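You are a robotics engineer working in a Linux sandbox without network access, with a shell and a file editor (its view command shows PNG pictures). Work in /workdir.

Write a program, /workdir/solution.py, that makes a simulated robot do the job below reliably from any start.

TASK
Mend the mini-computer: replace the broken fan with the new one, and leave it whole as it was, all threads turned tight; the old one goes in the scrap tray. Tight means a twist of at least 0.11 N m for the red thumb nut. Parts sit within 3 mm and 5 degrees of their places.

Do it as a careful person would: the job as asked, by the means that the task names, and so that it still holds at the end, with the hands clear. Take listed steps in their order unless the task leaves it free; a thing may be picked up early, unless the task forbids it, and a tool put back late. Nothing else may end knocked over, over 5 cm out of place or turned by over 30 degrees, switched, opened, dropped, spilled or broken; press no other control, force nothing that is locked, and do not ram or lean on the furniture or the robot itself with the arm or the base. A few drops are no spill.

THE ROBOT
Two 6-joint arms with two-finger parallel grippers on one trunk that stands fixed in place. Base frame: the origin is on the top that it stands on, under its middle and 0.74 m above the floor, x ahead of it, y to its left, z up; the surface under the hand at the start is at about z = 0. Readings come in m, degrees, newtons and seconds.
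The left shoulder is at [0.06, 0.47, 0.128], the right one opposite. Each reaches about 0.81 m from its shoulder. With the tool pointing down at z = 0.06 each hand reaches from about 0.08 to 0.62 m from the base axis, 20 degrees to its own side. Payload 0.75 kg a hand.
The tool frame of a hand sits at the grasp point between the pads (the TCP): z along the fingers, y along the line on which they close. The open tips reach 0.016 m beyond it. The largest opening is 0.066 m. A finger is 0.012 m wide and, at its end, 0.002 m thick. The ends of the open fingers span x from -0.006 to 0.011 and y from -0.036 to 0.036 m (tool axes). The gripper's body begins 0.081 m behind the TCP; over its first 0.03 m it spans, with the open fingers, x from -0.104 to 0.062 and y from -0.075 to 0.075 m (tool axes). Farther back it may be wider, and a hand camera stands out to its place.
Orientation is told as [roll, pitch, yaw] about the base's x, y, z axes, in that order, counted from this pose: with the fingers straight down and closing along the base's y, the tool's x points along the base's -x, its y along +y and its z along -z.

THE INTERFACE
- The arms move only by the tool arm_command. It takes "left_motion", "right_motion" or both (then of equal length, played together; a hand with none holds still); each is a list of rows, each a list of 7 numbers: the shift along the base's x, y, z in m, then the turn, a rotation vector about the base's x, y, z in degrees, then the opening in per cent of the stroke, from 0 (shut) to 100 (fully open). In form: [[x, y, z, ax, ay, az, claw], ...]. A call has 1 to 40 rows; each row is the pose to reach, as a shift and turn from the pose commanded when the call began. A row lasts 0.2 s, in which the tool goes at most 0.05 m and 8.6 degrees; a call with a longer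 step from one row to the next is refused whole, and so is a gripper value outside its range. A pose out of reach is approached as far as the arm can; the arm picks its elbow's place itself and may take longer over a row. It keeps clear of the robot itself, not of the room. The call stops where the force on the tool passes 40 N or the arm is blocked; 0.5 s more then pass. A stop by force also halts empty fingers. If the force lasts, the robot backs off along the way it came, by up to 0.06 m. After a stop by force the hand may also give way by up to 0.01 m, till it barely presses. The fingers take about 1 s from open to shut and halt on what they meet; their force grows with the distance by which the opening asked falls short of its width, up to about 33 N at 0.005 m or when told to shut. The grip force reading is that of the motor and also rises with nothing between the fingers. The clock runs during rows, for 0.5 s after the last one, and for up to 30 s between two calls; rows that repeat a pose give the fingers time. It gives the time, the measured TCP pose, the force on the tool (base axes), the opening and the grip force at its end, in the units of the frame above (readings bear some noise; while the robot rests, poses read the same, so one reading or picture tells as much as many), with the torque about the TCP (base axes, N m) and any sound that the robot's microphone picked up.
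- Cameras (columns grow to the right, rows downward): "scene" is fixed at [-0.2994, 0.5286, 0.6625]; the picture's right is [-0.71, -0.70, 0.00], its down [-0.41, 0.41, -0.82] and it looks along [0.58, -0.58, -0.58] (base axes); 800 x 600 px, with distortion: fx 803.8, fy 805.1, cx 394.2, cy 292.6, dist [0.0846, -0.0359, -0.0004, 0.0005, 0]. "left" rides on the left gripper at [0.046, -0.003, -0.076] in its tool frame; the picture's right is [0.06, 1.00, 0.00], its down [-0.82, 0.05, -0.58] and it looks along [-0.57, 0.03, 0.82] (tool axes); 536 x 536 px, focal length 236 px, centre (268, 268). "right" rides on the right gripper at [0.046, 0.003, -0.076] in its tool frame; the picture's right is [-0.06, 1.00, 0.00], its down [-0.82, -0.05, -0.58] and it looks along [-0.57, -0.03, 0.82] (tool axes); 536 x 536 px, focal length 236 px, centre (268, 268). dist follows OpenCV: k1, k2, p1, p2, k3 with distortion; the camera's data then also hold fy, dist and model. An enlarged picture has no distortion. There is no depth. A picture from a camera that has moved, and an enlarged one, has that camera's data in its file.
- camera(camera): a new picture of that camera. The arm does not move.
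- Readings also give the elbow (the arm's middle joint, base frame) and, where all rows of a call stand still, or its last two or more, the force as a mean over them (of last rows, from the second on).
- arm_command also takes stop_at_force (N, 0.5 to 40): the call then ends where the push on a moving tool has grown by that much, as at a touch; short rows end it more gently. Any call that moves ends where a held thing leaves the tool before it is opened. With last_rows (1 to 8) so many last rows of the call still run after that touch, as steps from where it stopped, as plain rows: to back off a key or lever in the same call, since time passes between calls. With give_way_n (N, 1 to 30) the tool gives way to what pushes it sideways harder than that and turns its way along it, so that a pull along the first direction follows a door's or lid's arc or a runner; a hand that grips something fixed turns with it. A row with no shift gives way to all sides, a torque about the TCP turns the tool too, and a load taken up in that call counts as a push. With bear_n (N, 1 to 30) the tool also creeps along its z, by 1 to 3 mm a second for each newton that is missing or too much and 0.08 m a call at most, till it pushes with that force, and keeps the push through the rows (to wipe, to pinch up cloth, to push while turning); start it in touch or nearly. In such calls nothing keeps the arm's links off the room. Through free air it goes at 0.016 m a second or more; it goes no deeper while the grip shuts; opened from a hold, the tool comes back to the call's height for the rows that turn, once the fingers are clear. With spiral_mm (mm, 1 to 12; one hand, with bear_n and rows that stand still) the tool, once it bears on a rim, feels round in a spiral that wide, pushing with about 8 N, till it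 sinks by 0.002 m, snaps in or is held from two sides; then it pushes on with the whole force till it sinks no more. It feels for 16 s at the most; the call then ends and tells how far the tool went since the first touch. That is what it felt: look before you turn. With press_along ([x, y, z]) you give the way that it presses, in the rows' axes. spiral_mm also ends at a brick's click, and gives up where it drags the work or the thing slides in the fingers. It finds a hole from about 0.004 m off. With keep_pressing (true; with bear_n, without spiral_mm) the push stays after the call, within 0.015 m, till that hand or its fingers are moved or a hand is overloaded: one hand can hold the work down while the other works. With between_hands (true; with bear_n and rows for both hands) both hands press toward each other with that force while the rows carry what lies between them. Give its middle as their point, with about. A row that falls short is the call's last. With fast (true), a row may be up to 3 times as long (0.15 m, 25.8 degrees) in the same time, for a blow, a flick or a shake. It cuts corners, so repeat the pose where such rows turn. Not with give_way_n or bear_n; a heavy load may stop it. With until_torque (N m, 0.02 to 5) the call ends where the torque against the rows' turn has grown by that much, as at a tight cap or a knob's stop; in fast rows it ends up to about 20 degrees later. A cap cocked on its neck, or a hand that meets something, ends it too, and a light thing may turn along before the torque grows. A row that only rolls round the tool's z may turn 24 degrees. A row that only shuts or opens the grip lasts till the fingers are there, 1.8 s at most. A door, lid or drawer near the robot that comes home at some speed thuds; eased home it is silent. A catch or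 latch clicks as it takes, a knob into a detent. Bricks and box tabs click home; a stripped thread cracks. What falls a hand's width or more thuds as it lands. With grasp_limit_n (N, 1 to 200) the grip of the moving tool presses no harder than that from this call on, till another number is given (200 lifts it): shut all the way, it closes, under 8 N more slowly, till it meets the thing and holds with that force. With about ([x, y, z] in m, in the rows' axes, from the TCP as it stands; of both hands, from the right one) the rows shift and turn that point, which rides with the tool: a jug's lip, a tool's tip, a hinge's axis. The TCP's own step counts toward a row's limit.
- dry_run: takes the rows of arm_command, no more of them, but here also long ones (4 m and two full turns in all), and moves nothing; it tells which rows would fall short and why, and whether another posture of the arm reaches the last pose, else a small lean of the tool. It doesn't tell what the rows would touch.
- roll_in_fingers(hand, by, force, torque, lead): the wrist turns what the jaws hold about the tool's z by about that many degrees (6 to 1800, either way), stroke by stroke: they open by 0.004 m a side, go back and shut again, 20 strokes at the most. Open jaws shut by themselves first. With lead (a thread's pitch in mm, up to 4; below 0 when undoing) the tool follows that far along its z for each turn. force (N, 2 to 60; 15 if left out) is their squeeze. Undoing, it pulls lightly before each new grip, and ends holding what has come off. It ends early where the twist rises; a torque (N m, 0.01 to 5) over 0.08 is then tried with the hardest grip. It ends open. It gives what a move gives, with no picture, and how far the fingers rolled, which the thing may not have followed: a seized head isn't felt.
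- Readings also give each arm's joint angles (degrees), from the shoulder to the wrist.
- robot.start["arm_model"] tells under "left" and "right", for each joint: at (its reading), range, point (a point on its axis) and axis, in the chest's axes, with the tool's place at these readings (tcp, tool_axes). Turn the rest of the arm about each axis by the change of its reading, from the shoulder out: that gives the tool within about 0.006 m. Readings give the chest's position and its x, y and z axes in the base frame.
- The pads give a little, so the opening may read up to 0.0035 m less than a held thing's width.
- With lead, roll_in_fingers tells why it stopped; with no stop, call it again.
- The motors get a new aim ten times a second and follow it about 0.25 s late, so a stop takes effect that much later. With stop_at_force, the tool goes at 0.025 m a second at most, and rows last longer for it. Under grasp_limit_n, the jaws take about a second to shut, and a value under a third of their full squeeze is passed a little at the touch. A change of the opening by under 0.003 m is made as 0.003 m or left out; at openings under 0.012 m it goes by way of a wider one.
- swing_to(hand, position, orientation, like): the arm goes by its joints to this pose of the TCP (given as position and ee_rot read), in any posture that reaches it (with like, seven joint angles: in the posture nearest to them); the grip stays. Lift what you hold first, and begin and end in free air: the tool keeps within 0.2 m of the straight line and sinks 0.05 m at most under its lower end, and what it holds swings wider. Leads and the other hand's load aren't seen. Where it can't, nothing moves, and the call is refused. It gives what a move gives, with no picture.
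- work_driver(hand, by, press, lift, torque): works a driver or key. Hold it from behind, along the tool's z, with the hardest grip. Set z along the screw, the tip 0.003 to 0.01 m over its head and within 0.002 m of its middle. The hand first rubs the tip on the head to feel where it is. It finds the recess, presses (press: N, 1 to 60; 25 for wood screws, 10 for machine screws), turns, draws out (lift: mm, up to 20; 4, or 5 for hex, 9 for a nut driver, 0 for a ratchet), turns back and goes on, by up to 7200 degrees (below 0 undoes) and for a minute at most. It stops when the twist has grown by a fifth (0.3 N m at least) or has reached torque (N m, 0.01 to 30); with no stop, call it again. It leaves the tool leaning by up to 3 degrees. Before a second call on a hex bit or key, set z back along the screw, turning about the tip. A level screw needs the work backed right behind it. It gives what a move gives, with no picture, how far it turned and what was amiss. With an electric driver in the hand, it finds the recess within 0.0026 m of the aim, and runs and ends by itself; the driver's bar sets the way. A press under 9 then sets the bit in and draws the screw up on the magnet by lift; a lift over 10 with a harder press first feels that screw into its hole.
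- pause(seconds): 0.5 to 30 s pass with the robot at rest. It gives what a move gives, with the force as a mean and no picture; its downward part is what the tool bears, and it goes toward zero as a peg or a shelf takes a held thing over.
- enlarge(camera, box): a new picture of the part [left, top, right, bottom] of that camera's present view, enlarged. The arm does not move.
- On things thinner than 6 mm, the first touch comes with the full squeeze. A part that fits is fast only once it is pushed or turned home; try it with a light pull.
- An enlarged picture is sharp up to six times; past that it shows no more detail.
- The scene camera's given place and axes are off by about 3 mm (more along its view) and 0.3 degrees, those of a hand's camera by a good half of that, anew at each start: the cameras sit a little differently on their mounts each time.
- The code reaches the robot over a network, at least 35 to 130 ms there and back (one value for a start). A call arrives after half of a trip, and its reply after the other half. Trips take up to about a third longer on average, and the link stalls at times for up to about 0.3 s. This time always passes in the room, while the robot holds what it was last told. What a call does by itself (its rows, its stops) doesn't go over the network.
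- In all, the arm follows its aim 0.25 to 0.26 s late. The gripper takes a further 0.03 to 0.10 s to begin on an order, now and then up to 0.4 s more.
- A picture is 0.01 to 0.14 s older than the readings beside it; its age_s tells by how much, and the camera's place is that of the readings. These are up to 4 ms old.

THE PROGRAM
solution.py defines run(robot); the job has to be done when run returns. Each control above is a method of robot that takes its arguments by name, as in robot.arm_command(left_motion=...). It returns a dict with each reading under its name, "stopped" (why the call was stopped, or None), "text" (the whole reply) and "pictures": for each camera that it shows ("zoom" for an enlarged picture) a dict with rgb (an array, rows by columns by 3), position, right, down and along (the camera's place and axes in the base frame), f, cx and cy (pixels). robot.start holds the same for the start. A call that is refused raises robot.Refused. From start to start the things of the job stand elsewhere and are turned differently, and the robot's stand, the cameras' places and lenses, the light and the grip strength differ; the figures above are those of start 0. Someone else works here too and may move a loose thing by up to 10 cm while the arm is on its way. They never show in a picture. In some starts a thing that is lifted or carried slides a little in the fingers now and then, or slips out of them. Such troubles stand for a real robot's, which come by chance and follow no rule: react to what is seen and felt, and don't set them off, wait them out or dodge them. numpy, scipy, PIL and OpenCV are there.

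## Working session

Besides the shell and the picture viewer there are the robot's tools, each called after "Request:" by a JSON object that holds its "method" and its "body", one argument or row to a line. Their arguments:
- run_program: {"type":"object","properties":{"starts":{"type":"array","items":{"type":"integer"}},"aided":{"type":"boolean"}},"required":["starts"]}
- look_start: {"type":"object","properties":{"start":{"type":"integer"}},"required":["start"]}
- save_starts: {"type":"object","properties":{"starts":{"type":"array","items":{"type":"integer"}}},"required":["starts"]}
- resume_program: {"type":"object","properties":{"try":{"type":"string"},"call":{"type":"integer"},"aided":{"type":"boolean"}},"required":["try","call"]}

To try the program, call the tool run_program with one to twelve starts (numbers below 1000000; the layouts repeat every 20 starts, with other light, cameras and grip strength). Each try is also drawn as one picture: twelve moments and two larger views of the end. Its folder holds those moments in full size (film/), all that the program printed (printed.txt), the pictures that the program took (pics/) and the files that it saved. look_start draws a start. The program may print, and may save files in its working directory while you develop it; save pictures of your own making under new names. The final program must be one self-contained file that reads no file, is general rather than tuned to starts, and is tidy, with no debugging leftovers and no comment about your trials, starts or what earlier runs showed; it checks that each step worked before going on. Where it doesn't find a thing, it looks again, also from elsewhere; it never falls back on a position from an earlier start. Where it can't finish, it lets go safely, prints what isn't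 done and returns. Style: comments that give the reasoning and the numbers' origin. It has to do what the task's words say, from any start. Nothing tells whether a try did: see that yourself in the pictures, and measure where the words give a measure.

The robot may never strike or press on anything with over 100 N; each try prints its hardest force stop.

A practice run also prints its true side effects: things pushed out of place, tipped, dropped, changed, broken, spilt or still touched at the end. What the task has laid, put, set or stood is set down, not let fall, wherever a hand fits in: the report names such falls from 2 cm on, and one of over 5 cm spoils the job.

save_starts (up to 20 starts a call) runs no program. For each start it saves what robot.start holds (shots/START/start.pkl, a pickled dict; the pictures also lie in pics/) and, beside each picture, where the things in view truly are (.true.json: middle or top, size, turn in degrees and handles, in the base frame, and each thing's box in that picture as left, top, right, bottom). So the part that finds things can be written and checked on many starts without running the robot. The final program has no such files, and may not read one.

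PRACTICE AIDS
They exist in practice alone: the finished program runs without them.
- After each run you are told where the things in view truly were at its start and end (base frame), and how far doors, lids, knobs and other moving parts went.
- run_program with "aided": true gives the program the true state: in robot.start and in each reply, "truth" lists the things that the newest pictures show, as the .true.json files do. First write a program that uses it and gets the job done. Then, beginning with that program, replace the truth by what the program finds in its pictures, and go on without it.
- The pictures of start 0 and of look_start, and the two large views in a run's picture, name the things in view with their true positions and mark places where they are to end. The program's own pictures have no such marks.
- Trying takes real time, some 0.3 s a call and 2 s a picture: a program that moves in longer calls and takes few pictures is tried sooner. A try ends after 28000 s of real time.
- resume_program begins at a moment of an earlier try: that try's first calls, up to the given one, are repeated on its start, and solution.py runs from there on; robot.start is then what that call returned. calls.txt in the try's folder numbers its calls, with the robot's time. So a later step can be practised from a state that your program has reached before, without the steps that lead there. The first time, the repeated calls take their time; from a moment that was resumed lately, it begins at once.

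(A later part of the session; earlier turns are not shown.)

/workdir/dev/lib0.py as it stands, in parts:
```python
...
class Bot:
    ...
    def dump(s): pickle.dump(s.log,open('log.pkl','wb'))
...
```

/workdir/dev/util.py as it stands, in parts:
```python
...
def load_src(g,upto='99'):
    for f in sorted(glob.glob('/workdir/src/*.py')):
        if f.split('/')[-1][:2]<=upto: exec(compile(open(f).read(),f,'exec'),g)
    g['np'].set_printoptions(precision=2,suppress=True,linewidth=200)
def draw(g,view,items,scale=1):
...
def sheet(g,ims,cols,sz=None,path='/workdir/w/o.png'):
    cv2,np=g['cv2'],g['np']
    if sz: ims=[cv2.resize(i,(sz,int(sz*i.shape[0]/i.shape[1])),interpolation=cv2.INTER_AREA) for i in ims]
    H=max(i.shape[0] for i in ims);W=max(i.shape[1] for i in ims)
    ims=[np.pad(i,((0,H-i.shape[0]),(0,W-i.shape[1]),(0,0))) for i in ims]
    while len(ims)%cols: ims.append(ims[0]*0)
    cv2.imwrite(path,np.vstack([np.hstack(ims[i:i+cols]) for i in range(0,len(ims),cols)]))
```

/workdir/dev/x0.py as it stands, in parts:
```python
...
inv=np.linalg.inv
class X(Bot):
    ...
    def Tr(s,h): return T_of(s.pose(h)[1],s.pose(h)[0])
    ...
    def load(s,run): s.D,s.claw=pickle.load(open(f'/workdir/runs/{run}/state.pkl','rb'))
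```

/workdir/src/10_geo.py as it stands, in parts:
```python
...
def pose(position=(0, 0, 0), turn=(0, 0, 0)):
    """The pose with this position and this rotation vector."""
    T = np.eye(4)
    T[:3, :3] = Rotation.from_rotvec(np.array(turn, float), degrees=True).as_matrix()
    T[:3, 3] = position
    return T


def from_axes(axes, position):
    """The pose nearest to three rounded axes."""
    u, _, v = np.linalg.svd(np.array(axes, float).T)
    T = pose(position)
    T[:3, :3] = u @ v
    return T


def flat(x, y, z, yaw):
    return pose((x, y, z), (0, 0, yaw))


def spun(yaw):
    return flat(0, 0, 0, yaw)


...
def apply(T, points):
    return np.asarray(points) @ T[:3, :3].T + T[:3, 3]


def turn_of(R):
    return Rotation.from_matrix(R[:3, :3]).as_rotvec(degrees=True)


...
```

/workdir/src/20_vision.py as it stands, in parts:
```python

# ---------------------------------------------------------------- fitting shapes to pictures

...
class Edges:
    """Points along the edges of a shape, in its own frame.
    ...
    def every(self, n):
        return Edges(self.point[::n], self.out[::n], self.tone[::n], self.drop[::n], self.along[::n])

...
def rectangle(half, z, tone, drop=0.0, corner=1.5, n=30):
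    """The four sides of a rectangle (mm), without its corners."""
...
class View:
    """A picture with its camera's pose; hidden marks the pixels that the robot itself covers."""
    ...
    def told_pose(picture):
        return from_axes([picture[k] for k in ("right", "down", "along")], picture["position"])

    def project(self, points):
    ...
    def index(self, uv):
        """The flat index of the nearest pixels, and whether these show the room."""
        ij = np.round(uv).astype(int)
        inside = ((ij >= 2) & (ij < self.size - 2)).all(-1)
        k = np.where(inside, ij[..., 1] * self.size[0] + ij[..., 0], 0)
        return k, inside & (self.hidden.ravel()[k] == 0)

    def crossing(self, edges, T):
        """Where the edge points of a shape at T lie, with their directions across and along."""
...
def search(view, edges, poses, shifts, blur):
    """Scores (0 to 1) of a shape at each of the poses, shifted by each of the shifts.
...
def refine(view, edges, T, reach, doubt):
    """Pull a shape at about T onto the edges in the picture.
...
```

View /workdir/w/o.png

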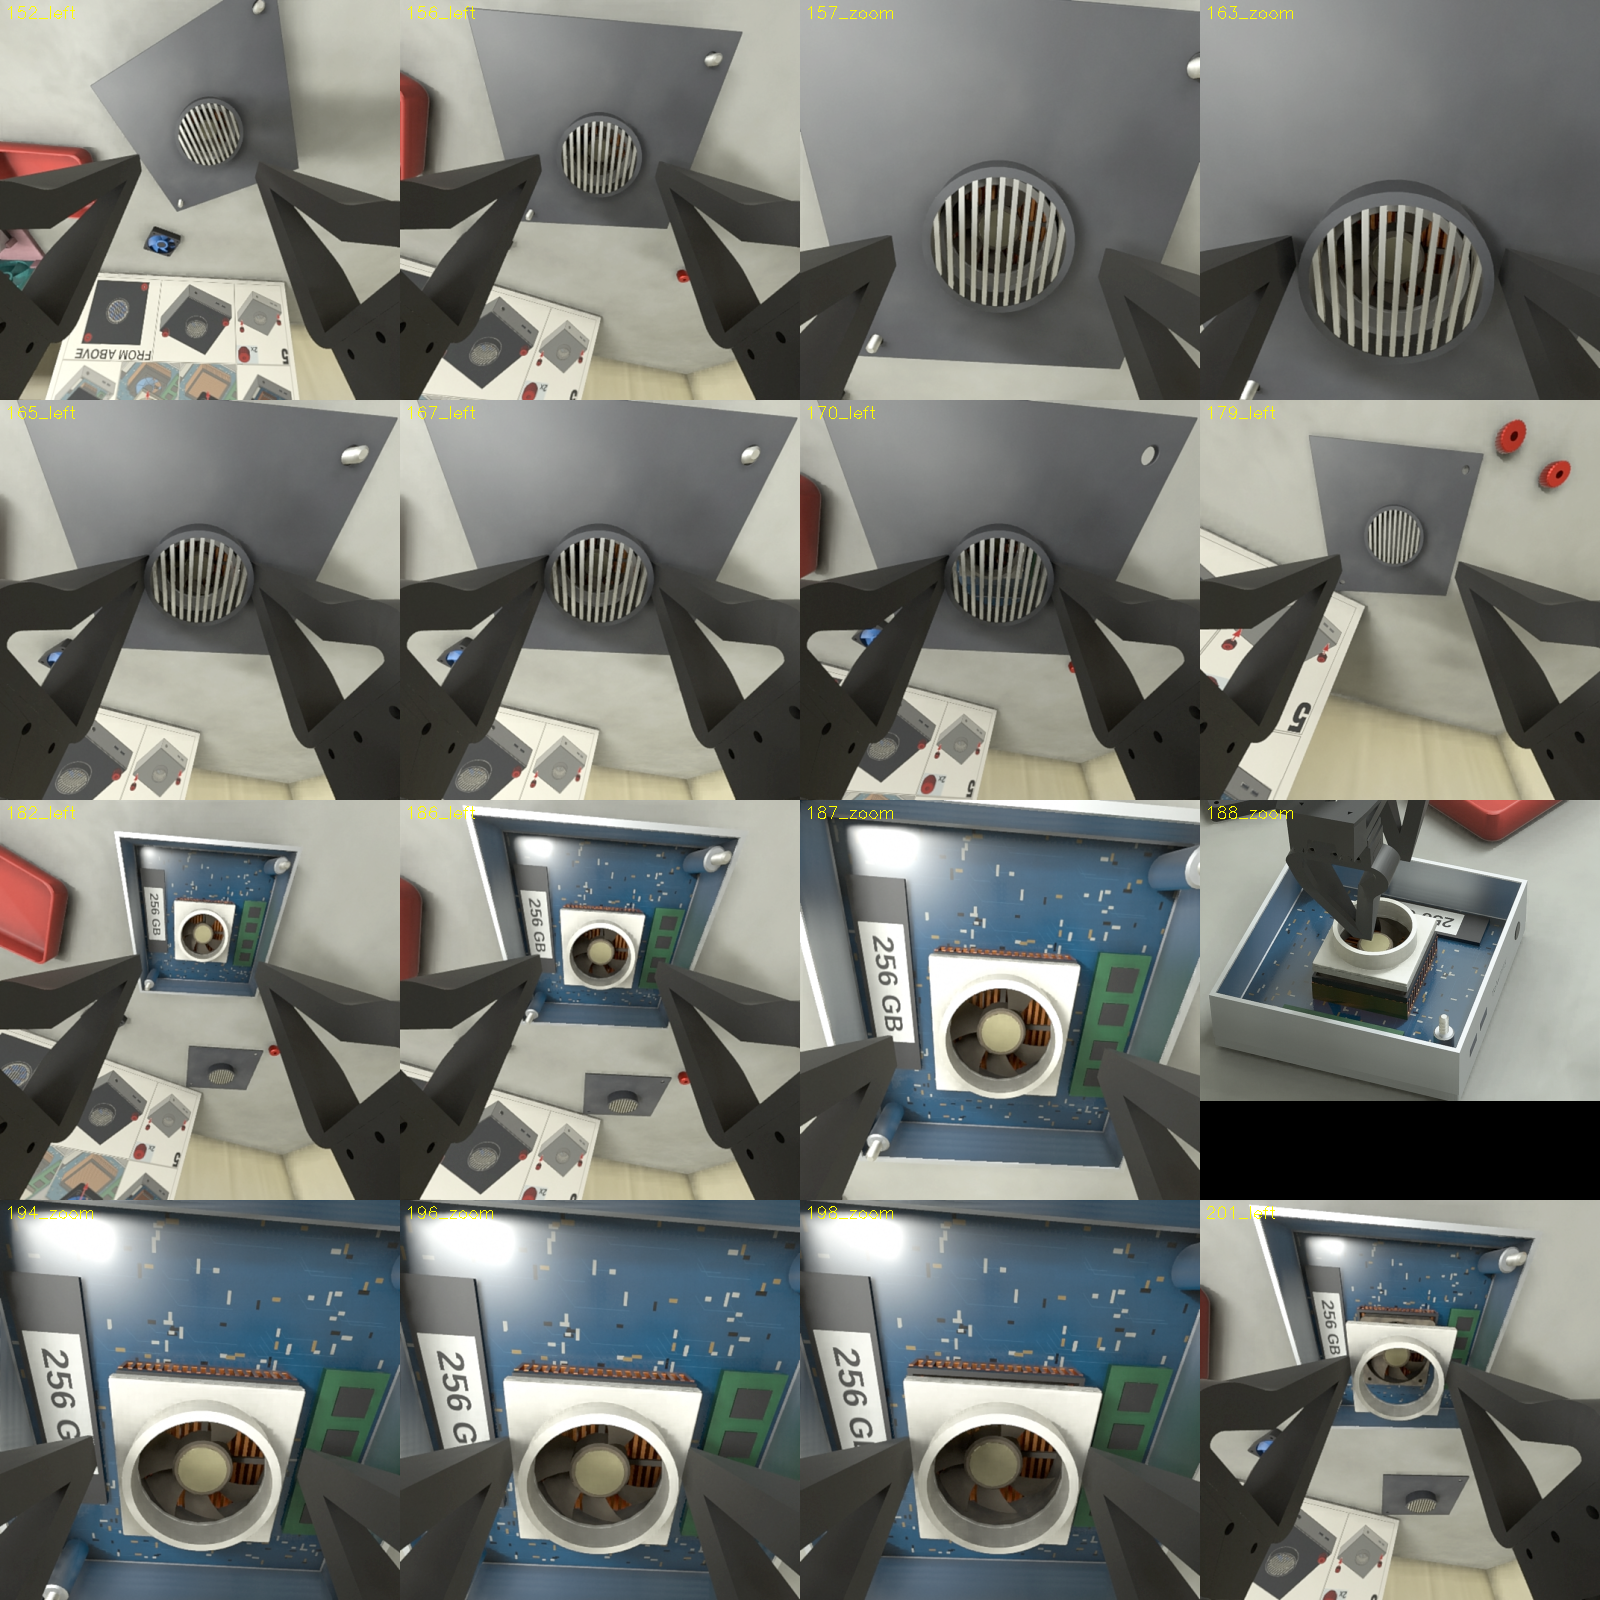

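```bash
cd /workdir; cat > src/30_kin.py <<'EOF'


# ---------------------------------------------------------------- the arms' kinematics

class Chain:
    """An arm's six joints (the model's third is fixed); angles in degrees."""

    def __init__(self, model, chest):
        self.used = [i for i, (low, high) in enumerate(model["range"]) if high > low]
        self.at, self.range = (np.array(model[k], float)[self.used] for k in ("at", "range"))
        self.axis = np.array(model["axis"], float)[self.used]
        self.axis /= norm(self.axis, axis=1, keepdims=True)
        self.point = np.array(model["point"])[self.used] + chest
        self.tool = from_axes(model["tool_axes"], np.array(model["tcp"]) + chest)

    def frames(self, q):
        """The tool's pose, and each joint's axis and a point on it."""
        T, axes, points = np.eye(4), [], []
        turns = Rotation.from_rotvec(self.axis * (q - self.at)[:, None], degrees=True).as_matrix()
        for R, axis, point in zip(turns, self.axis, self.point):
            axes.append(T[:3, :3] @ axis)
            points.append(apply(T, point))
            step = np.eye(4)
            step[:3, :3], step[:3, 3] = R, point - R @ point
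            T = T @ step
        return T @ self.tool, np.array(axes), np.array(points)

    def forward(self, q):
        return self.frames(q)[0]

    def jacobian(self, q):
        """The tool's shift (m) and turn (degrees) for one degree of each joint."""
        T, axes, points = self.frames(q)
        return np.vstack([np.radians(np.cross(axes, T[:3, 3] - points)).T, axes.T])

    def inverse(self, T, q):
        """The angles nearest to q that give pose T, or None."""
        for _ in range(60):
            step = gap(self.forward(q), T)
            if norm(step[:3]) < 1e-6 and norm(step[3:]) < 1e-3:
                return q
            step = np.linalg.lstsq(self.jacobian(q), step, rcond=1e-9)[0]
            q = np.clip(q + step * min(1, 20 / abs(step).max()), *self.range.T)
        return None
EOF
cat > w/cal1.py <<'EOF'
import sys;sys.path.insert(0,'dev')
from util import *
load_src(globals(),'30')
LID=rectangle(70,45,LIGHTER,n=40)
def read(r,h): 
    T=pose(r[h+'_position']);T[:3,:3]=Rotation.from_euler('xyz',r[h+'_ee_rot'],degrees=True).as_matrix();return T@FINGERS_DOWN
out={}
for run in ['003_start0']+['004_start%d'%s for s in (1,2,4,11,13,18)]:
    log=pickle.load(open(f'runs/{run}/log.pkl','rb'))
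    s=int(run.split('start')[1])
    st=pickle.load(open(f'shots/{s}/start.pkl','rb'))
    for e in log:
        if e['cam']=='scene' or e['box'] is not None: continue
        tr=[t for t in e['truth'] or [] if t['name']=='mini-computer']
        if not tr or e['tag'].startswith('claw'): continue
        W=flat(*tr[0]['centre'][:2],0,tr[0]['yaw'])
        v=View(e['pic'])
        sh=np.array([[x,y,0] for x in np.arange(-24,25,3) for y in np.arange(-24,25,3)])*MM
        ps=[W@spun(a) for a in (-6,-3,0,3,6)]
        sc=search(v,LID.every(2),ps,sh,3*MM);i,j=np.unravel_index(sc.argmax(),sc.shape)
        f=refine(v,LID,pose(sh[j])@ps[i],10*MM,[.02]*3+[5]*3)
        cam=W@inv(f.pose)@v.pose
        print(run,e['cam'],e['tag'],'%.2f %.2f %.2f'%(sc.max(),f.match,f.shown),gap(v.pose,cam)*[1e3,1e3,1e3,1,1,1],np.sqrt(np.diag(f.spread))*[1e3,1e3,1e3,1,1,1])
        out.setdefault((s,e['cam']),[]).append(dict(tag=e['tag'],q=np.array(e['r'][e['cam']+'_joint angles']),tool=read(e['r'],e['cam']),told=v.pose,cam=cam,W=W,fit=(f.pose,f.match,f.shown,f.spread)))
pickle.dump(out,open('w/cal1.pkl','wb'))
EOF
time python w/cal1.py
```

```text
003_start0 left a 0.48 0.81 0.92 [ 1.58 -1.68  0.61  0.15 -0.42  3.05] [0.08 0.07 0.11 0.21 0.18 0.06]
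004_start1 left y0 [0, 0, 0] 0.46 0.87 0.92 [ 5.46  0.49  0.07  3.47  0.81 -1.69] [0.1  0.07 0.11 0.16 0.2  0.06]
004_start1 left y-60 [0, 0, 0] 0.35 0.76 1.00 [ 6.14 -1.7   1.01  3.47  0.69 -1.67] [0.09 0.09 0.11 0.17 0.18 0.06]
004_start1 left y60 [0, 0, 0] 0.52 0.87 0.86 [ 3.27  1.24 -3.1   3.26  0.85 -1.87] [0.09 0.09 0.15 0.25 0.21 0.07]
004_start1 left y0 [0, 0, -0.035] 0.40 0.80 0.86 [ 5.86  1.03 -0.36  3.31  0.96 -1.84] [0.06 0.05 0.09 0.14 0.15 0.05]
004_start1 left y0 [-0.05, 0, 0.0] 0.48 0.74 1.00 [ 7.46  1.27 -0.87  3.25  0.51 -1.86] [0.24 0.11 0.32 0.15 0.34 0.06]
004_start1 left y0 [0, np.float64(0.05), 0.03] 0.30 0.58 0.95 [ -5.57 -11.33  -3.08   5.69  -2.2   -1.38] [0.3  0.18 0.19 0.22 0.46 0.1 ]
004_start2 left y0 [0, 0, 0] 0.48 0.80 0.96 [ 1.26  2.41  1.69 -0.23  0.94 -2.45] [0.08 0.07 0.11 0.21 0.18 0.05]
004_start2 left y-60 [0, 0, 0] 0.44 0.55 1.00 [-0.73 -7.57  1.17  1.96 -0.08 -1.25] [0.12 0.08 0.13 0.24 0.22 0.11]
004_start2 left y60 [0, 0, 0] 0.52 0.85 0.90 [-0.71  1.05  0.95  0.21  1.07 -2.59] [0.09 0.09 0.15 0.24 0.17 0.06]
004_start2 left y0 [0, 0, -0.035] 0.47 0.78 0.92 [ 1.59  3.14  1.9  -0.36  1.01 -2.4 ] [0.06 0.05 0.08 0.16 0.13 0.05]
004_start2 left y0 [-0.05, 0, 0.0] 0.46 0.72 1.00 [ 1.52  4.11  1.92 -0.54  1.01 -2.47] [0.18 0.1  0.2  0.18 0.21 0.08]
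004_start2 left y0 [0, np.float64(0.05), 0.03] 0.40 0.68 1.00 [ 0.09  2.62  1.56 -0.38  0.55 -2.4 ] [0.17 0.13 0.16 0.16 0.32 0.06]
004_start2 right y0 [0, 0, 0] 0.53 0.86 0.93 [-3.27  2.25 -1.27  1.28 -1.94 -0.71] [0.08 0.08 0.09 0.29 0.15 0.06]
004_start2 right y-60 [0, 0, 0] 0.41 0.83 0.74 [-5.43  2.39 -0.24  0.83 -2.57 -0.62] [0.12 0.1  0.14 0.22 0.24 0.09]
004_start2 right y60 [0, 0, 0] 0.51 0.83 1.00 [-5.3   4.87 -1.41  0.68 -2.17 -0.69] [0.1  0.09 0.18 0.24 0.16 0.05]
004_start2 right y0 [0, 0, -0.035] 0.48 0.77 0.88 [-4.14  3.98 -1.44  0.67 -2.1  -0.44] [0.06 0.05 0.07 0.22 0.12 0.05]
004_start2 right y0 [-0.05, 0, 0.0] 0.46 0.74 1.00 [-3.49  5.37 -0.77  0.6  -1.93 -0.46] [0.17 0.1  0.19 0.21 0.2  0.08]
004_start2 right y0 [0, np.float64(-0.05), 0.03] 0.52 0.82 0.92 [-3.66  3.95 -1.48  0.59 -2.16 -0.6 ] [0.1  0.13 0.19 0.24 0.14 0.06]
004_start4 left y0 [0, 0, 0] 0.43 0.79 0.94 [-1.86  1.12  3.75  0.35 -0.38 -0.03] [0.09 0.09 0.13 0.26 0.2  0.06]
004_start4 left y-60 [0, 0, 0] 0.44 0.73 0.96 [ 0.19  3.41  4.33  0.08 -0.34 -0.05] [0.08 0.1  0.15 0.24 0.15 0.06]
004_start4 left y60 [0, 0, 0] 0.54 0.86 1.00 [-0.65 -0.3   4.23  0.11 -0.06 -0.07] [0.07 0.08 0.1  0.14 0.2  0.04]
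004_start4 left y0 [0, 0, -0.035] 0.38 0.69 0.90 [-1.78  1.66  3.89  0.26 -0.33 -0.07] [0.06 0.06 0.1  0.23 0.16 0.06]
004_start4 left y0 [-0.05, 0, 0.0] 0.37 0.69 1.00 [-0.39  2.51  4.66 -0.07  0.02  0.01] [0.21 0.1  0.22 0.23 0.23 0.08]
004_start4 left y0 [0, np.float64(0.05), 0.03] 0.40 0.55 0.93 [-11.27  -3.46  -2.1    0.55  -3.02   1.15] [0.13 0.16 0.21 0.28 0.19 0.09]
004_start4 right y0 [0, 0, 0] 0.45 0.82 0.93 [ 1.58 -4.81 -0.1  -0.38 -1.71  5.09] [0.1  0.1  0.14 0.28 0.22 0.06]
004_start4 right y-60 [0, 0, 0] 0.41 0.77 0.88 [-2.89 -2.77 -0.21 -0.7  -1.86  5.16] [0.08 0.12 0.15 0.24 0.18 0.07]
004_start4 right y60 [0, 0, 0] 0.51 0.84 1.00 [ 5.52 -1.92  0.8  -0.36 -1.32  5.08] [0.07 0.08 0.09 0.14 0.19 0.05]
004_start4 right y0 [0, 0, -0.035] 0.40 0.77 0.87 [ 1.72 -4.63 -0.01 -0.44 -1.6   5.25] [0.07 0.06 0.1  0.22 0.17 0.06]
004_start4 right y0 [-0.05, 0, 0.0] 0.37 0.68 1.00 [ 3.16 -4.55  0.22 -0.29 -1.2   5.22] [0.2  0.1  0.24 0.21 0.26 0.07]
004_start4 right y0 [0, np.float64(-0.05), 0.03] 0.53 0.84 0.96 [ 1.56 -4.75 -0.18 -0.42 -1.72  5.04] [0.14 0.11 0.17 0.15 0.3  0.06]
004_start11 left y0 [0, 0, 0] 0.49 0.85 0.97 [ 4.74  6.66  4.13 -2.25  3.7   0.8 ] [0.08 0.1  0.13 0.24 0.19 0.05]
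004_start11 left y-60 [0, 0, 0] 0.42 0.69 0.99 [ 3.48  4.28  1.83 -1.86  3.95  0.86] [0.08 0.1  0.15 0.26 0.16 0.05]
004_start11 left y60 [0, 0, 0] 0.51 0.85 1.00 [ 5.38  8.95  4.21 -2.27  3.88  0.76] [0.07 0.07 0.09 0.16 0.18 0.05]
004_start11 left y0 [0, 0, -0.035] 0.47 0.80 0.92 [ 5.44  5.97  4.38 -2.19  3.81  1.19] [0.06 0.07 0.1  0.2  0.15 0.05]
004_start11 left y0 [-0.05, 0, 0.0] 0.38 0.72 1.00 [ 5.28  5.8   4.54 -2.08  4.01  1.17] [0.2  0.1  0.23 0.16 0.25 0.08]
004_start11 left y0 [0, np.float64(0.05), 0.03] 0.36 0.48 0.97 [ 2.85 -1.43 -2.94 -1.92  2.86  1.21] [0.13 0.15 0.19 0.32 0.19 0.1 ]
004_start13 left y0 [0, 0, 0] 0.41 0.80 0.86 [ 6.04  1.   -4.22  1.45 -2.63 -0.14] [0.07 0.06 0.09 0.22 0.14 0.06]
004_start13 left y-60 [0, 0, 0] 0.45 0.80 0.94 [ 5.88 -4.35 -3.16  1.62 -2.22 -0.07] [0.07 0.07 0.09 0.13 0.21 0.05]
004_start13 left y60 [0, 0, 0] 0.48 0.86 0.83 [ 2.56  3.5  -4.69  1.7  -2.78 -0.34] [0.07 0.08 0.13 0.2  0.18 0.07]
004_start13 left y0 [0, 0, -0.035] 0.34 0.74 0.81 [ 6.11  1.24 -4.8   1.35 -2.56 -0.28] [0.07 0.04 0.07 0.19 0.11 0.07]
004_start13 left y0 [-0.05, 0, 0.0] 0.44 0.76 1.00 [ 7.31  0.99 -4.66  1.09 -2.62 -0.31] [0.12 0.08 0.14 0.18 0.14 0.06]
004_start13 left y0 [0, np.float64(0.05), 0.03] 0.30 0.52 0.84 [-10.51 -12.86 -12.58   3.35  -8.47  -0.16] [0.14 0.16 0.22 0.23 0.28 0.1 ]
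004_start13 right y0 [0, 0, 0] 0.48 0.87 0.92 [ 1.66  2.15 -5.26 -0.6  -1.55 -0.38] [0.08 0.08 0.12 0.24 0.17 0.06]
004_start13 right y-60 [0, 0, 0] 0.38 0.82 0.91 [ 2.07 -1.69 -5.6  -0.43 -1.68 -0.26] [0.08 0.07 0.09 0.14 0.21 0.06]
004_start13 right y60 [0, 0, 0] 0.45 0.83 0.92 [-2.55  2.25 -5.82 -0.34 -1.87 -0.39] [0.11 0.09 0.17 0.22 0.23 0.06]
004_start13 right y0 [0, 0, -0.035] 0.37 0.82 0.85 [ 1.78  2.47 -5.78 -0.81 -1.58 -0.26] [0.06 0.05 0.09 0.2  0.12 0.06]
004_start13 right y0 [-0.05, 0, 0.0] 0.47 0.75 1.00 [ 1.69  2.88 -6.49 -0.76 -1.64 -0.3 ] [0.13 0.09 0.16 0.17 0.15 0.07]
004_start13 right y0 [0, np.float64(-0.05), 0.03] 0.42 0.86 0.91 [ 1.52  2.62 -6.11 -0.56 -1.61 -0.51] [0.1  0.11 0.14 0.25 0.15 0.06]
004_start18 right y0 [0, 0, 0] 0.49 0.80 0.96 [-1.   -0.27  3.71  1.74  0.37 -0.12] [0.08 0.07 0.11 0.21 0.18 0.05]
004_start18 right y-60 [0, 0, 0] 0.44 0.70 0.93 [-1.48 -0.92  3.81  1.74  0.38 -0.04] [0.09 0.11 0.16 0.25 0.19 0.06]
004_start18 right y60 [0, 0, 0] 0.49 0.79 1.00 [-0.92  0.59  2.73  1.71  0.54 -0.13] [0.07 0.06 0.08 0.11 0.18 0.05]
004_start18 right y0 [0, 0, -0.035] 0.46 0.76 0.90 [-0.97  0.3   3.89  1.73  0.44 -0.26] [0.05 0.05 0.08 0.15 0.13 0.05]
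004_start18 right y0 [-0.05, 0, 0.0] 0.49 0.72 1.00 [-0.48 -0.34  4.44  1.81  0.65 -0.23] [0.23 0.1  0.27 0.17 0.27 0.09]
004_start18 right y0 [0, np.float64(-0.05), 0.03] 0.49 0.86 0.97 [-0.37  0.17  3.56  1.73  0.31 -0.22] [0.13 0.09 0.12 0.12 0.28 0.05]
real	0m6.559s
user	0m4.910s
sys	0m1.782s
```

```bash
cd /workdir; cat > w/t.py <<'EOF'
import sys;sys.path.insert(0,'dev')
from util import *
load_src(globals(),'30')
LID=rectangle(70,45,LIGHTER,drop=3,n=40)
ims=[]
for s,h,k in[(1,'left',5),(2,'left',1),(4,'left',5),(11,'left',5),(13,'left',5),(13,'left',3)]:
    log=[e for e in pickle.load(open(f'runs/004_start{s}/log.pkl','rb')) if e['cam']==h and e['tag'].startswith('y')]
    e=log[k];c=pickle.load(open('w/cal1.pkl','rb'))[(s,h)]
    v=View(e['pic']);T=c[k]['fit'][0]
    ims.append(draw(globals(),v,[(LID,T)]))
sheet(globals(),ims,3)
EOF
python w/t.py; python - <<'EOF'
import pickle
log=pickle.load(open('/workdir/runs/003_start0/log.pkl','rb'))
print([(e['tag'],e['cam'],e['truth'] is not None) for e in log])
EOF
```

```text
[('a', 'left', True), ('a', 'left', True), ('a', 'left', True), ('a', 'scene', True), ('s01', 'left', True), ('s0-1', 'left', True), ('s11', 'left', True), ('s1-1', 'left', True), ('s21', 'left', True), ('s2-1', 'left', True), ('y-90', 'left', True), ('y-45', 'left', True), ('y45', 'left', True), ('y90', 'left', True), ('y0', 'left', True), ('d[0.05, 0, 0]', 'left', True), ('d[0, 0.05, 0]', 'left', True), ('d[0, 0, 0.05]', 'left', True), ('d[0, -0.05, 0]', 'left', True), ('d[0, 0, 0.12]', 'left', True), ('d[0, 0, -0.03]', 'left', True), ('d[0, 0, 0]', 'left', True)]
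```

View /workdir/w/o.png

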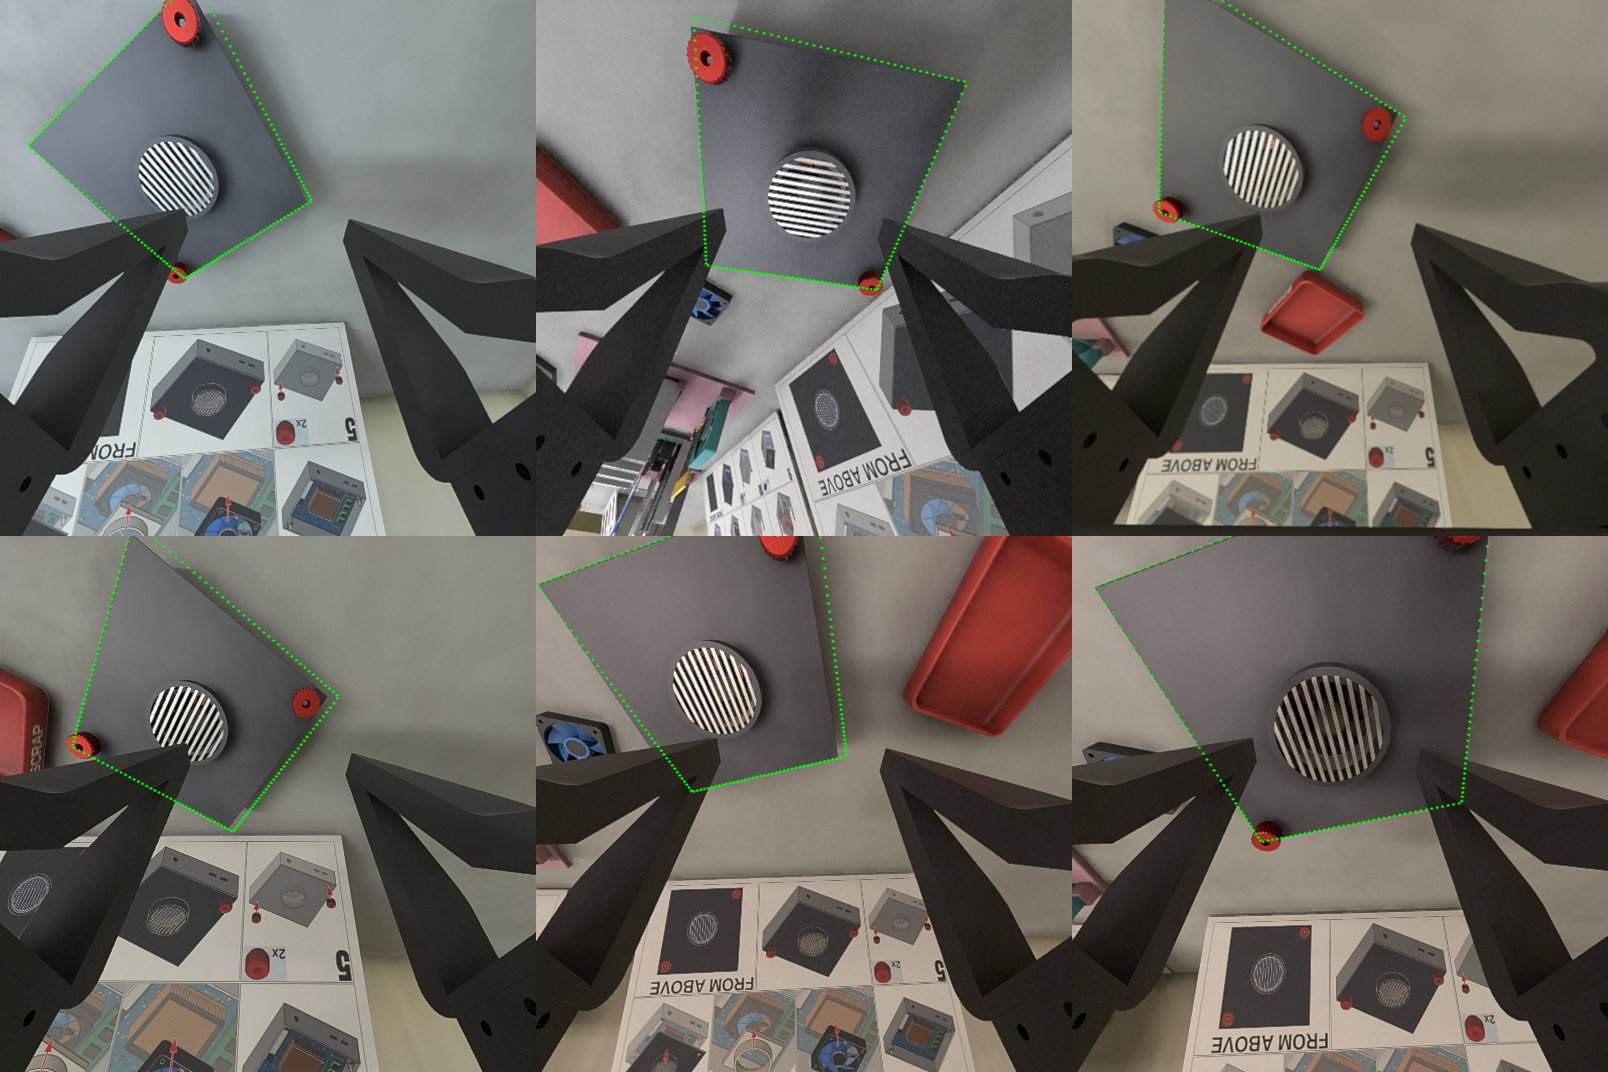

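```bash
cd /workdir; cat > w/fing.py <<'EOF'
import sys;sys.path.insert(0,'dev')
from util import *
load_src(globals(),'30')
from scipy.optimize import least_squares
def read(r,h): 
    T=pose(r[h+'_position']);T[:3,:3]=Rotation.from_euler('xyz',r[h+'_ee_rot'],degrees=True).as_matrix();return T@FINGERS_DOWN
data=[]
for s in (1,2,4,11,13,18):
    for e in pickle.load(open(f'runs/004_start{s}/log.pkl','rb')):
        if e['tag'].startswith('claw') and e['box'] is None:
            h=e['cam'];M=inv(read(e['r'],h))@View.told_pose(e['pic'])
            data.append(dict(key=(s,h),w=e['r'][h+'_grip_width'],v=View(e['pic'],M),tag=e['tag']))
print(len(data),[(d['key'],d['w'],d['v'].focal[0]) for d in data[:6]])
# triangulate the first guess
d66=[d for d in data if d['key']==(13,'left') and d['tag']=='claw100'][0];d33=[d for d in data if d['key']==(13,'left') and d['tag']=='claw50'][0]
def tri(a,b):
    f=lambda p:np.r_[d66['v'].project(p+[0,-d66['w']/2,0])-a,d33['v'].project(p+[0,-d33['w']/2,0])-b]
    r=least_squares(f,[0,0,0.],x_scale=1e-3);print(r.x*1e3,r.fun);return r.x
A=tri((181,202),(223,204.5));B=tri((185,225.5),(224.5,228))
def line(P,a,b,z):
    # point at tool z on the 3D line that shows as P-a in d66 and as P-b in d33
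    def f(p):
        p=np.r_[p,z];o=[]
        for d,t in((d66,a),(d33,b)):
            s=[0,-d['w']/2,0];u=d['v'].project(P+s);n=np.array(t)-u;n=n[::-1]*[1,-1]/norm(n);o.append((d['v'].project(p+s)-u)@n)
        return o
    r=least_squares(f,[0,0.],x_scale=1e-3);print(r.x*1e3,z,r.fun);return np.r_[r.x,z]
C=line(A,(0,230),(73,239),-0.02);D=line(B,(100,412),(156,458),-0.04)
pickle.dump((data,np.array([A,B,C,D])),open('w/fing.pkl','wb'))
for d in data[:10]: print(d['key'],d['v'].pose[:3,3]*1e3,turn_of(d['v'].pose))
EOF
python w/fing.py
```

```text
45 [((1, 'left'), 0.0499, np.float64(236.1)), ((1, 'left'), 0.0331, np.float64(236.1)), ((1, 'left'), 0.0172, np.float64(236.1)), ((1, 'left'), 0.0, np.float64(236.1)), ((1, 'left'), 0.0659, np.float64(236.1)), ((2, 'left'), 0.05, np.float64(236.1))]
[12.67 -1.87 14.69] [ 0.02 -0.33 -0.02  0.33]
[ 2.64 -1.72 14.66] [ 0.01 -0.22 -0.01  0.22]
[ 20.34 -14.49] -0.02 [-0. -0.]
[-13.93  -5.85] -0.04 [-0.  0.]
(1, 'left') [ 46.22  -2.18 -75.37] [-28.08 -26.46  83.57]
(1, 'left') [ 46.32  -2.31 -75.07] [-28.17 -26.47  83.57]
(1, 'left') [ 46.29  -2.31 -75.35] [-28.06 -26.46  83.57]
(1, 'left') [ 46.29  -2.21 -75.35] [-28.08 -26.51  83.55]
(1, 'left') [ 46.26  -2.14 -75.32] [-28.14 -26.44  83.59]
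(2, 'left') [ 47.07  -2.75 -75.44] [-28.08 -26.52  83.64]
(2, 'left') [ 47.04  -2.85 -75.31] [-28.06 -26.58  83.62]
(2, 'left') [ 47.14  -2.95 -75.31] [-28.05 -26.6   83.61]
(2, 'left') [ 47.14  -2.75 -75.31] [-28.05 -26.63  83.56]
(2, 'left') [ 47.11  -2.58 -75.38] [-28.03 -26.53  83.59]
```

```bash
cd /workdir; cat > w/fing2.py <<'EOF'
import sys;sys.path.insert(0,'dev')
from util import *
load_src(globals(),'30')
from scipy.optimize import least_squares
def read(r,h): 
    T=pose(r[h+'_position']);T[:3,:3]=Rotation.from_euler('xyz',r[h+'_ee_rot'],degrees=True).as_matrix();return T@FINGERS_DOWN
data,P=pickle.load(open('w/fing.pkl','rb'))
data=[d for d in data if d['w']>0.01]
for s in range(20):
    st=pickle.load(open(f'shots/{s}/start.pkl','rb'))
    for h in('left','right'):
        p=st['pictures'][h];data.append(dict(key=(s,h),w=st[h+'_grip_width'],v=View(p,inv(read(st,h))@View.told_pose(p)),tag='start'))
def edges(P,w):
    A,B,C,D=P;E=None
    for side in(1,-1):
        m=np.array([1,side,1]);pts=[];out=[];al=[]
        for a,b,o,n,lo,hi in((A,C,(1,0,1),20,.06,.8),(A,B,(0,1,.3),8,.2,.8),(B,D,(0,1,0),30,.05,.95)):
            for t in np.linspace(lo,hi,n):
                pts.append((a+(b-a)*t-[0,w/2,0])*m);out.append(np.array(o)*m);al.append((b-a)*m/norm(b-a))
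        e=Edges(pts,out,LIGHTER,0,al);E=e if E is None else E+e
    return E
def find(v,E,T,span=2):
    image=cv2.GaussianBlur(np.exp(v.log)**1.0,(0,0),0.7)
    image=cv2.GaussianBlur(v.log,(0,0),0.7)
    _,uv,across,along=v.crossing(E,T);steps=np.arange(-span-1,span+1.01,.25)
    line=uv[:,None]+steps[:,None]*across[:,None]
    pr=np.mean([cv2.remap(image,(line+k*along[:,None]).astype(np.float32),None,cv2.INTER_LINEAR) for k in(-1.5,0,1.5)],0).mean(-1)
    s=pr[:,8:]-pr[:,:-8];st=steps[4:-4];i=s[:,1:-1].argmax(1)+1;r=np.arange(len(i));a,b,c=s[r,i-1],s[r,i],s[r,i+1]
    o=st[i]+.125*(a-c)/np.minimum(a-2*b+c,-1e-6)
    return uv+o[:,None]*across,across,(b>.15)&(b>=a)&(b>=c)&v.index(uv)[1]
keys=sorted({d['key'] for d in data})
told={k:[d['v'].pose for d in data if d['key']==k][0] for k in keys}
for d in data: d['v'].pose=told[d['key']]
X={k:np.zeros(6) for k in keys}
for it in range(3):
    for d in data:
        E=edges(P,d['w']);f=refine(d['v'],E,np.eye(4),6*MM,[3*MM]*3+[.5]*3);d['fit']=f;d['obs']=find(d['v'],E,f.pose)
    multi=[k for k in keys if sum(d['key']==k for d in data)>1]
    def res(x):
        Q=P.copy();Q[:2]+=x[:6].reshape(2,3)*MM;Q[2:,:2]+=x[6:10].reshape(2,2)*MM;o=[]
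        Es={}
        for d in data:
            if d['key'] not in multi: continue
            i=multi.index(d['key']);T=pose(x[10+6*i:13+6*i]*MM,x[13+6*i:16+6*i]);u,n,ok=d['obs']
            o.append((((d['v'].project(apply(T,edges(Q,d['w']).point))-u)*n).sum(1))[ok])
        o.append((x[10:].reshape(-1,6)/[2,2,2,.3,.3,.3]).ravel()*.3)
        res.Q=Q;return np.concatenate(o)
    x0=np.r_[np.zeros(10),np.concatenate([[gap(np.eye(4),d['fit'].pose)*[1e3,1e3,1e3,1,1,1] for d in data if d['key']==k][0] for k in multi])]
    r=least_squares(res,x0,loss='soft_l1',f_scale=.3,max_nfev=6);res(r.x);P=res.Q
    print(np.median(abs(r.fun)),P*1e3)
print(np.c_[multi,r.x[10:].reshape(-1,6).round(2)])
for h in('left','right'):
    G=[];To=[];Tr=[]
    for d in data:
        if d['tag']=='start' and d['key'][1]==h:
            f=refine(d['v'],edges(P,d['w']),np.eye(4),6*MM,[3*MM]*3+[.5]*3);g=gap(np.eye(4),f.pose)*[1e3,1e3,1e3,1,1,1];G.append(g)
            c=inv(f.pose)@d['v'].pose;t=d['v'].pose
            To.append(np.r_[t[:3,3]*1e3,turn_of(t)]);Tr.append(np.r_[c[:3,3]*1e3,turn_of(c)])
            print(d['key'],'%.2f'%f.match,g,To[-1],Tr[-1])
    print(np.mean(G,0),np.std(G,0),'told',np.mean(To,0),np.std(To,0),'true',np.mean(Tr,0),np.std(Tr,0))
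pickle.dump(P,open('w/fingP.pkl','wb'))
EOF
time python w/fing2.py
```

```text
0.3995236511651331 [[ 13.92  -0.48  10.9 ]
 [  4.37  -0.18   9.76]
 [ 20.2  -14.42 -20.  ]
 [-15.73  -6.11 -40.  ]]
0.23198580328064933 [[ 13.92  -0.1   11.1 ]
 [  3.92  -0.05  10.32]
 [ 19.78 -15.33 -20.  ]
 [-15.22  -5.46 -40.  ]]
0.12525686403972025 [[ 13.19  -0.01   5.75]
 [  3.04   0.04   5.53]
 [ 17.76 -13.82 -20.  ]
 [-13.67  -4.63 -40.  ]]
[['1' 'left' '-3.29' '-0.07' '8.8' '0.14' '-0.13' '0.43']
 ['2' 'left' '-3.22' '-0.42' '10.95' '-0.03' '0.12' '0.18']
 ['2' 'right' '-4.29' '1.34' '11.07' '0.14' '-0.03' '-0.13']
 ['4' 'left' '-2.08' '-0.43' '5.63' '-3.5' '3.2' '-4.04']
 ['4' 'right' '-2.1' '0.1' '11.39' '0.04' '0.03' '-0.28']
 ['11' 'left' '-2.93' '0.78' '8.98' '-0.22' '-0.18' '0.02']
 ['13' 'left' '0.39' '-1.49' '7.98' '-0.13' '0.16' '0.14']
 ['13' 'right' '-2.64' '-1.67' '7.84' '-0.13' '-0.16' '-0.11']
 ['18' 'right' '-2.97' '-0.75' '11.87' '-0.02' '0.1' '-0.18']]
(0, 'left') 0.98 [-2.4  -0.28 11.21  0.07  0.01  0.2 ] [ 47.15  -2.59 -75.42 -28.12 -26.42  83.7 ] [ 49.56  -2.59 -86.63 -28.21 -26.31  83.52]
(1, 'left') 0.94 [-3.26 -0.07  8.71  0.21 -0.09  0.44] [ 46.22  -2.18 -75.37 -28.08 -26.46  83.57] [ 49.33  -2.79 -84.16 -28.25 -26.11  83.23]
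(2, 'left') 0.95 [-3.23 -0.38 10.96 -0.02  0.08  0.24] [ 47.07  -2.75 -75.44 -28.08 -26.52  83.64] [ 50.42  -2.56 -86.33 -28.17 -26.52  83.38]
(3, 'left') 0.83 [-3.29 -2.2   2.02 -0.14  0.34 -1.29] [ 46.22  -3.02 -75.57 -28.19 -26.34  83.64] [ 49.97   0.49 -77.29 -28.12 -27.1   84.77]
(4, 'left') 0.77 [-3.18  1.64  1.57  0.27 -0.28  1.9 ] [ 46.41  -3.68 -75.51 -28.05 -26.36  83.6 ] [ 49.    -7.31 -77.29 -28.36 -25.37  81.9 ]
(5, 'left') 0.66 [-3.76  0.65  5.34 -0.06  0.04  0.81] [ 46.09  -2.94 -75.43 -28.2  -26.52  83.6 ] [ 49.86  -4.21 -80.74 -28.32 -26.35  82.8 ]
(6, 'left') 0.99 [-3.3  -0.35  7.39  0.13  0.15  0.38] [ 45.75  -2.83 -75.54 -27.97 -26.38  83.64] [ 49.24  -3.   -82.8  -28.25 -26.29  83.29]
(7, 'left') 0.93 [-3.31 -0.91 11.42  0.29  0.02  0.05] [ 47.02  -2.95 -75.45 -28.08 -26.6   83.57] [ 50.35  -2.52 -86.84 -28.33 -26.4   83.6 ]
(8, 'left') 1.00 [-1.78  0.72  7.61  0.3   0.09  0.26] [ 46.93  -2.47 -75.65 -27.99 -26.42  83.64] [ 48.82  -3.84 -83.17 -28.33 -26.2   83.45]
(9, 'left') 0.99 [-4.49 -0.12  9.69  0.29  0.15  0.  ] [ 45.95  -2.73 -75.49 -28.01 -26.57  83.45] [ 50.67  -3.04 -85.03 -28.35 -26.48  83.5 ]
(10, 'left') 1.00 [-4.05 -1.22 11.12  0.11  0.04  0.3 ] [ 46.72  -2.92 -75.66 -28.17 -26.45  83.67] [ 50.82  -2.13 -86.75 -28.34 -26.31  83.41]
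(11, 'left') 0.97 [-2.97  0.83  8.99 -0.09 -0.18  0.1 ] [ 46.1   -2.26 -75.66 -28.13 -26.48  83.61] [ 48.8   -3.05 -84.8  -27.94 -26.37  83.52]
(12, 'left') 1.00 [-7.    0.4  10.22  0.05  0.03  0.1 ] [ 45.99  -3.32 -75.55 -28.11 -26.4   83.51] [ 53.02  -3.88 -85.74 -28.19 -26.36  83.42]
(13, 'left') 1.00 [ 0.41 -1.49  7.85 -0.08  0.14  0.14] [ 46.81  -2.73 -75.44 -27.99 -26.42  83.65] [ 46.6   -1.23 -83.18 -28.05 -26.55  83.47]
(14, 'left') 0.90 [-3.06  1.68  3.47  0.49 -0.2   2.05] [ 46.09  -3.39 -75.66 -28.1  -26.36  83.68] [ 48.64  -7.49 -79.26 -28.67 -25.24  81.89]
(15, 'left') 0.84 [-2.65 -2.81  2.26 -0.38 -0.12 -1.25] [ 46.15  -3.39 -75.44 -27.97 -26.51  83.7 ] [ 48.63   1.   -77.8  -27.36 -27.06  84.81]
(16, 'left') 0.97 [-5.41  0.46 11.58  0.29 -0.28  0.23] [ 46.86  -2.94 -75.62 -28.06 -26.56  83.58] [ 51.83  -4.04 -87.44 -28.12 -26.06  83.49]
(17, 'left') 0.89 [-4.04 -0.38 12.72  0.13  0.25  0.27] [ 47.01  -2.91 -75.45 -28.14 -26.22  83.67] [ 51.43  -2.98 -87.94 -28.49 -26.24  83.4 ]
(18, 'left') 0.91 [-3.6  -0.97 10.14  0.3  -0.01  0.25] [ 45.98  -3.01 -75.37 -28.   -26.45  83.5 ] [ 49.55  -2.69 -85.51 -28.27 -26.15  83.35]
(19, 'left') 0.75 [-1.82  1.15  0.07  0.45  0.29  1.7 ] [ 45.89  -3.44 -75.24 -27.95 -26.5   83.57] [ 47.93  -6.59 -75.01 -28.81 -25.9   82.01]
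[-3.31 -0.18  7.72  0.13  0.02  0.34] [1.43 1.16 3.8  0.21 0.17 0.81] told [ 46.42  -2.92 -75.5  -28.07 -26.45  83.61] [0.46 0.38 0.11 0.07 0.09 0.07] true [ 49.72  -3.22 -83.19 -28.25 -26.27  83.31] [1.4  2.09 3.84 0.28 0.43 0.73]
(0, 'right') 0.98 [-4.93  1.26  8.76 -0.53 -0.08 -0.34] [ 46.16   3.79 -75.57 -26.92 -28.49  90.18] [ 50.96   3.61 -84.37 -26.39 -28.94  90.35]
(1, 'right') 0.66 [-0.94  0.48 -1.93 -0.23  0.25 -0.09] [ 45.31   2.01 -75.72 -26.92 -28.52  90.13] [ 46.57   1.89 -73.58 -26.93 -28.91  90.1 ]
(2, 'right') 0.72 [-1.71 -0.98  3.05  0.07  0.19 -1.21] [ 45.71   4.13 -75.41 -26.84 -28.66  90.11] [ 47.57   6.   -78.31 -26.83 -29.12  91.26]
(3, 'right') 0.63 [ 1.35  0.02  2.28 -0.17 -0.01  0.01] [ 47.81   2.92 -75.76 -26.9  -28.45  90.16] [ 46.44   3.12 -78.05 -26.76 -28.56  90.1 ]
(4, 'right') 0.95 [-2.13  0.14 11.46 -0.11 -0.01 -0.3 ] [ 47.73   2.77 -75.21 -26.82 -28.41  90.15] [ 49.83   3.05 -86.67 -26.67 -28.57  90.41]
(5, 'right') 0.72 [-4.63 -0.46  9.98 -0.21  0.08 -0.06] [ 46.56   1.75 -75.76 -26.91 -28.62  90.21] [ 51.31   2.56 -85.66 -26.8  -28.86  90.18]
(6, 'right') 0.82 [-1.76  1.41  1.61  0.39  0.21  1.26] [ 46.68   1.61 -75.55 -26.76 -28.46  90.21] [ 48.71  -1.4  -76.97 -27.46 -27.94  89.08]
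(7, 'right') 0.98 [-0.42  1.06  9.7  -0.21 -0.28 -0.24] [ 47.37   3.91 -75.27 -26.9  -28.63  90.19] [ 47.37   3.36 -85.19 -26.48 -28.65  90.4 ]
(8, 'right') 1.00 [-4.14 -1.29 10.49 -0.16  0.27 -0.08] [ 45.75   2.8  -75.75 -26.76 -28.52  90.25] [ 50.29   4.4  -85.99 -26.84 -28.88  90.23]
(9, 'right') 0.81 [-1.42  2.52  4.52  0.52  0.1   1.16] [ 46.75   1.84 -75.62 -26.75 -28.61  90.08] [ 48.28  -2.38 -80.05 -27.44 -27.94  89.11]
(10, 'right') 0.73 [-0.06 -1.67  2.7  -0.59  0.07 -1.49] [ 46.77   3.79 -75.37 -26.99 -28.53  90.29] [ 46.76   7.48 -77.95 -26.32 -29.49  91.51]
(11, 'right') 0.71 [-0.31  1.81  1.2  -0.14  0.05 -0.24] [ 46.18   2.08 -75.76 -26.97 -28.49  90.23] [ 46.55   0.65 -76.92 -26.86 -28.71  90.4 ]
(12, 'right') 0.84 [-2.46  1.54  2.24  0.42  0.09  1.41] [ 47.21   2.02 -75.56 -26.92 -28.56  90.11] [ 49.78  -1.31 -77.72 -27.57 -27.87  88.88]
(13, 'right') 0.99 [-2.6  -1.67  7.71 -0.31 -0.05 -0.17] [ 45.81   3.23 -75.66 -26.84 -28.56  90.24] [ 48.32   5.5  -83.38 -26.53 -28.81  90.31]
(14, 'right') 0.99 [-1.72  1.65  9.7  -0.37  0.07 -0.09] [ 47.67   2.82 -75.84 -26.85 -28.45  90.26] [ 49.49   1.79 -85.48 -26.6  -28.81  90.22]
(15, 'right') 0.84 [-2.63  0.82  3.61  0.35 -0.06  1.58] [ 47.58   2.59 -75.75 -26.78 -28.63  90.23] [ 50.14  -0.11 -79.42 -27.29 -27.83  88.83]
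(16, 'right') 0.83 [-0.78 -0.53  0.41 -0.53 -0.14 -1.72] [ 46.51   3.65 -75.94 -26.86 -28.49  90.2 ] [ 46.95   6.3  -76.42 -26.02 -29.32  91.71]
(17, 'right') 0.59 [-1.02 -1.22  0.11 -0.13  0.29  0.03] [ 46.34   3.91 -75.75 -26.88 -28.31  90.24] [ 47.74   5.28 -75.61 -27.02 -28.61  90.12]
(18, 'right') 0.98 [-2.99 -0.77 11.72 -0.15 -0.04 -0.24] [ 47.1    1.9  -75.71 -26.81 -28.48  90.15] [ 50.01   3.1  -87.46 -26.62 -28.63  90.34]
(19, 'right') 0.93 [-0.98 -0.82  8.73 -0.24  0.13 -0.22] [ 48.09   2.06 -75.26 -26.84 -28.58  90.18] [ 49.25   3.4  -83.87 -26.73 -28.93  90.29]
[-1.81  0.16  5.4  -0.11  0.06 -0.05] [1.53 1.25 4.26 0.31 0.14 0.85] told [ 46.75   2.78 -75.61 -26.86 -28.52  90.19] [0.78 0.83 0.2  0.07 0.08 0.05] true [ 48.62   2.82 -80.95 -26.81 -28.67  90.19] [1.53 2.63 4.25 0.39 0.45 0.75]
real	2m0.551s
user	1m58.795s
sys	0m2.936s
```

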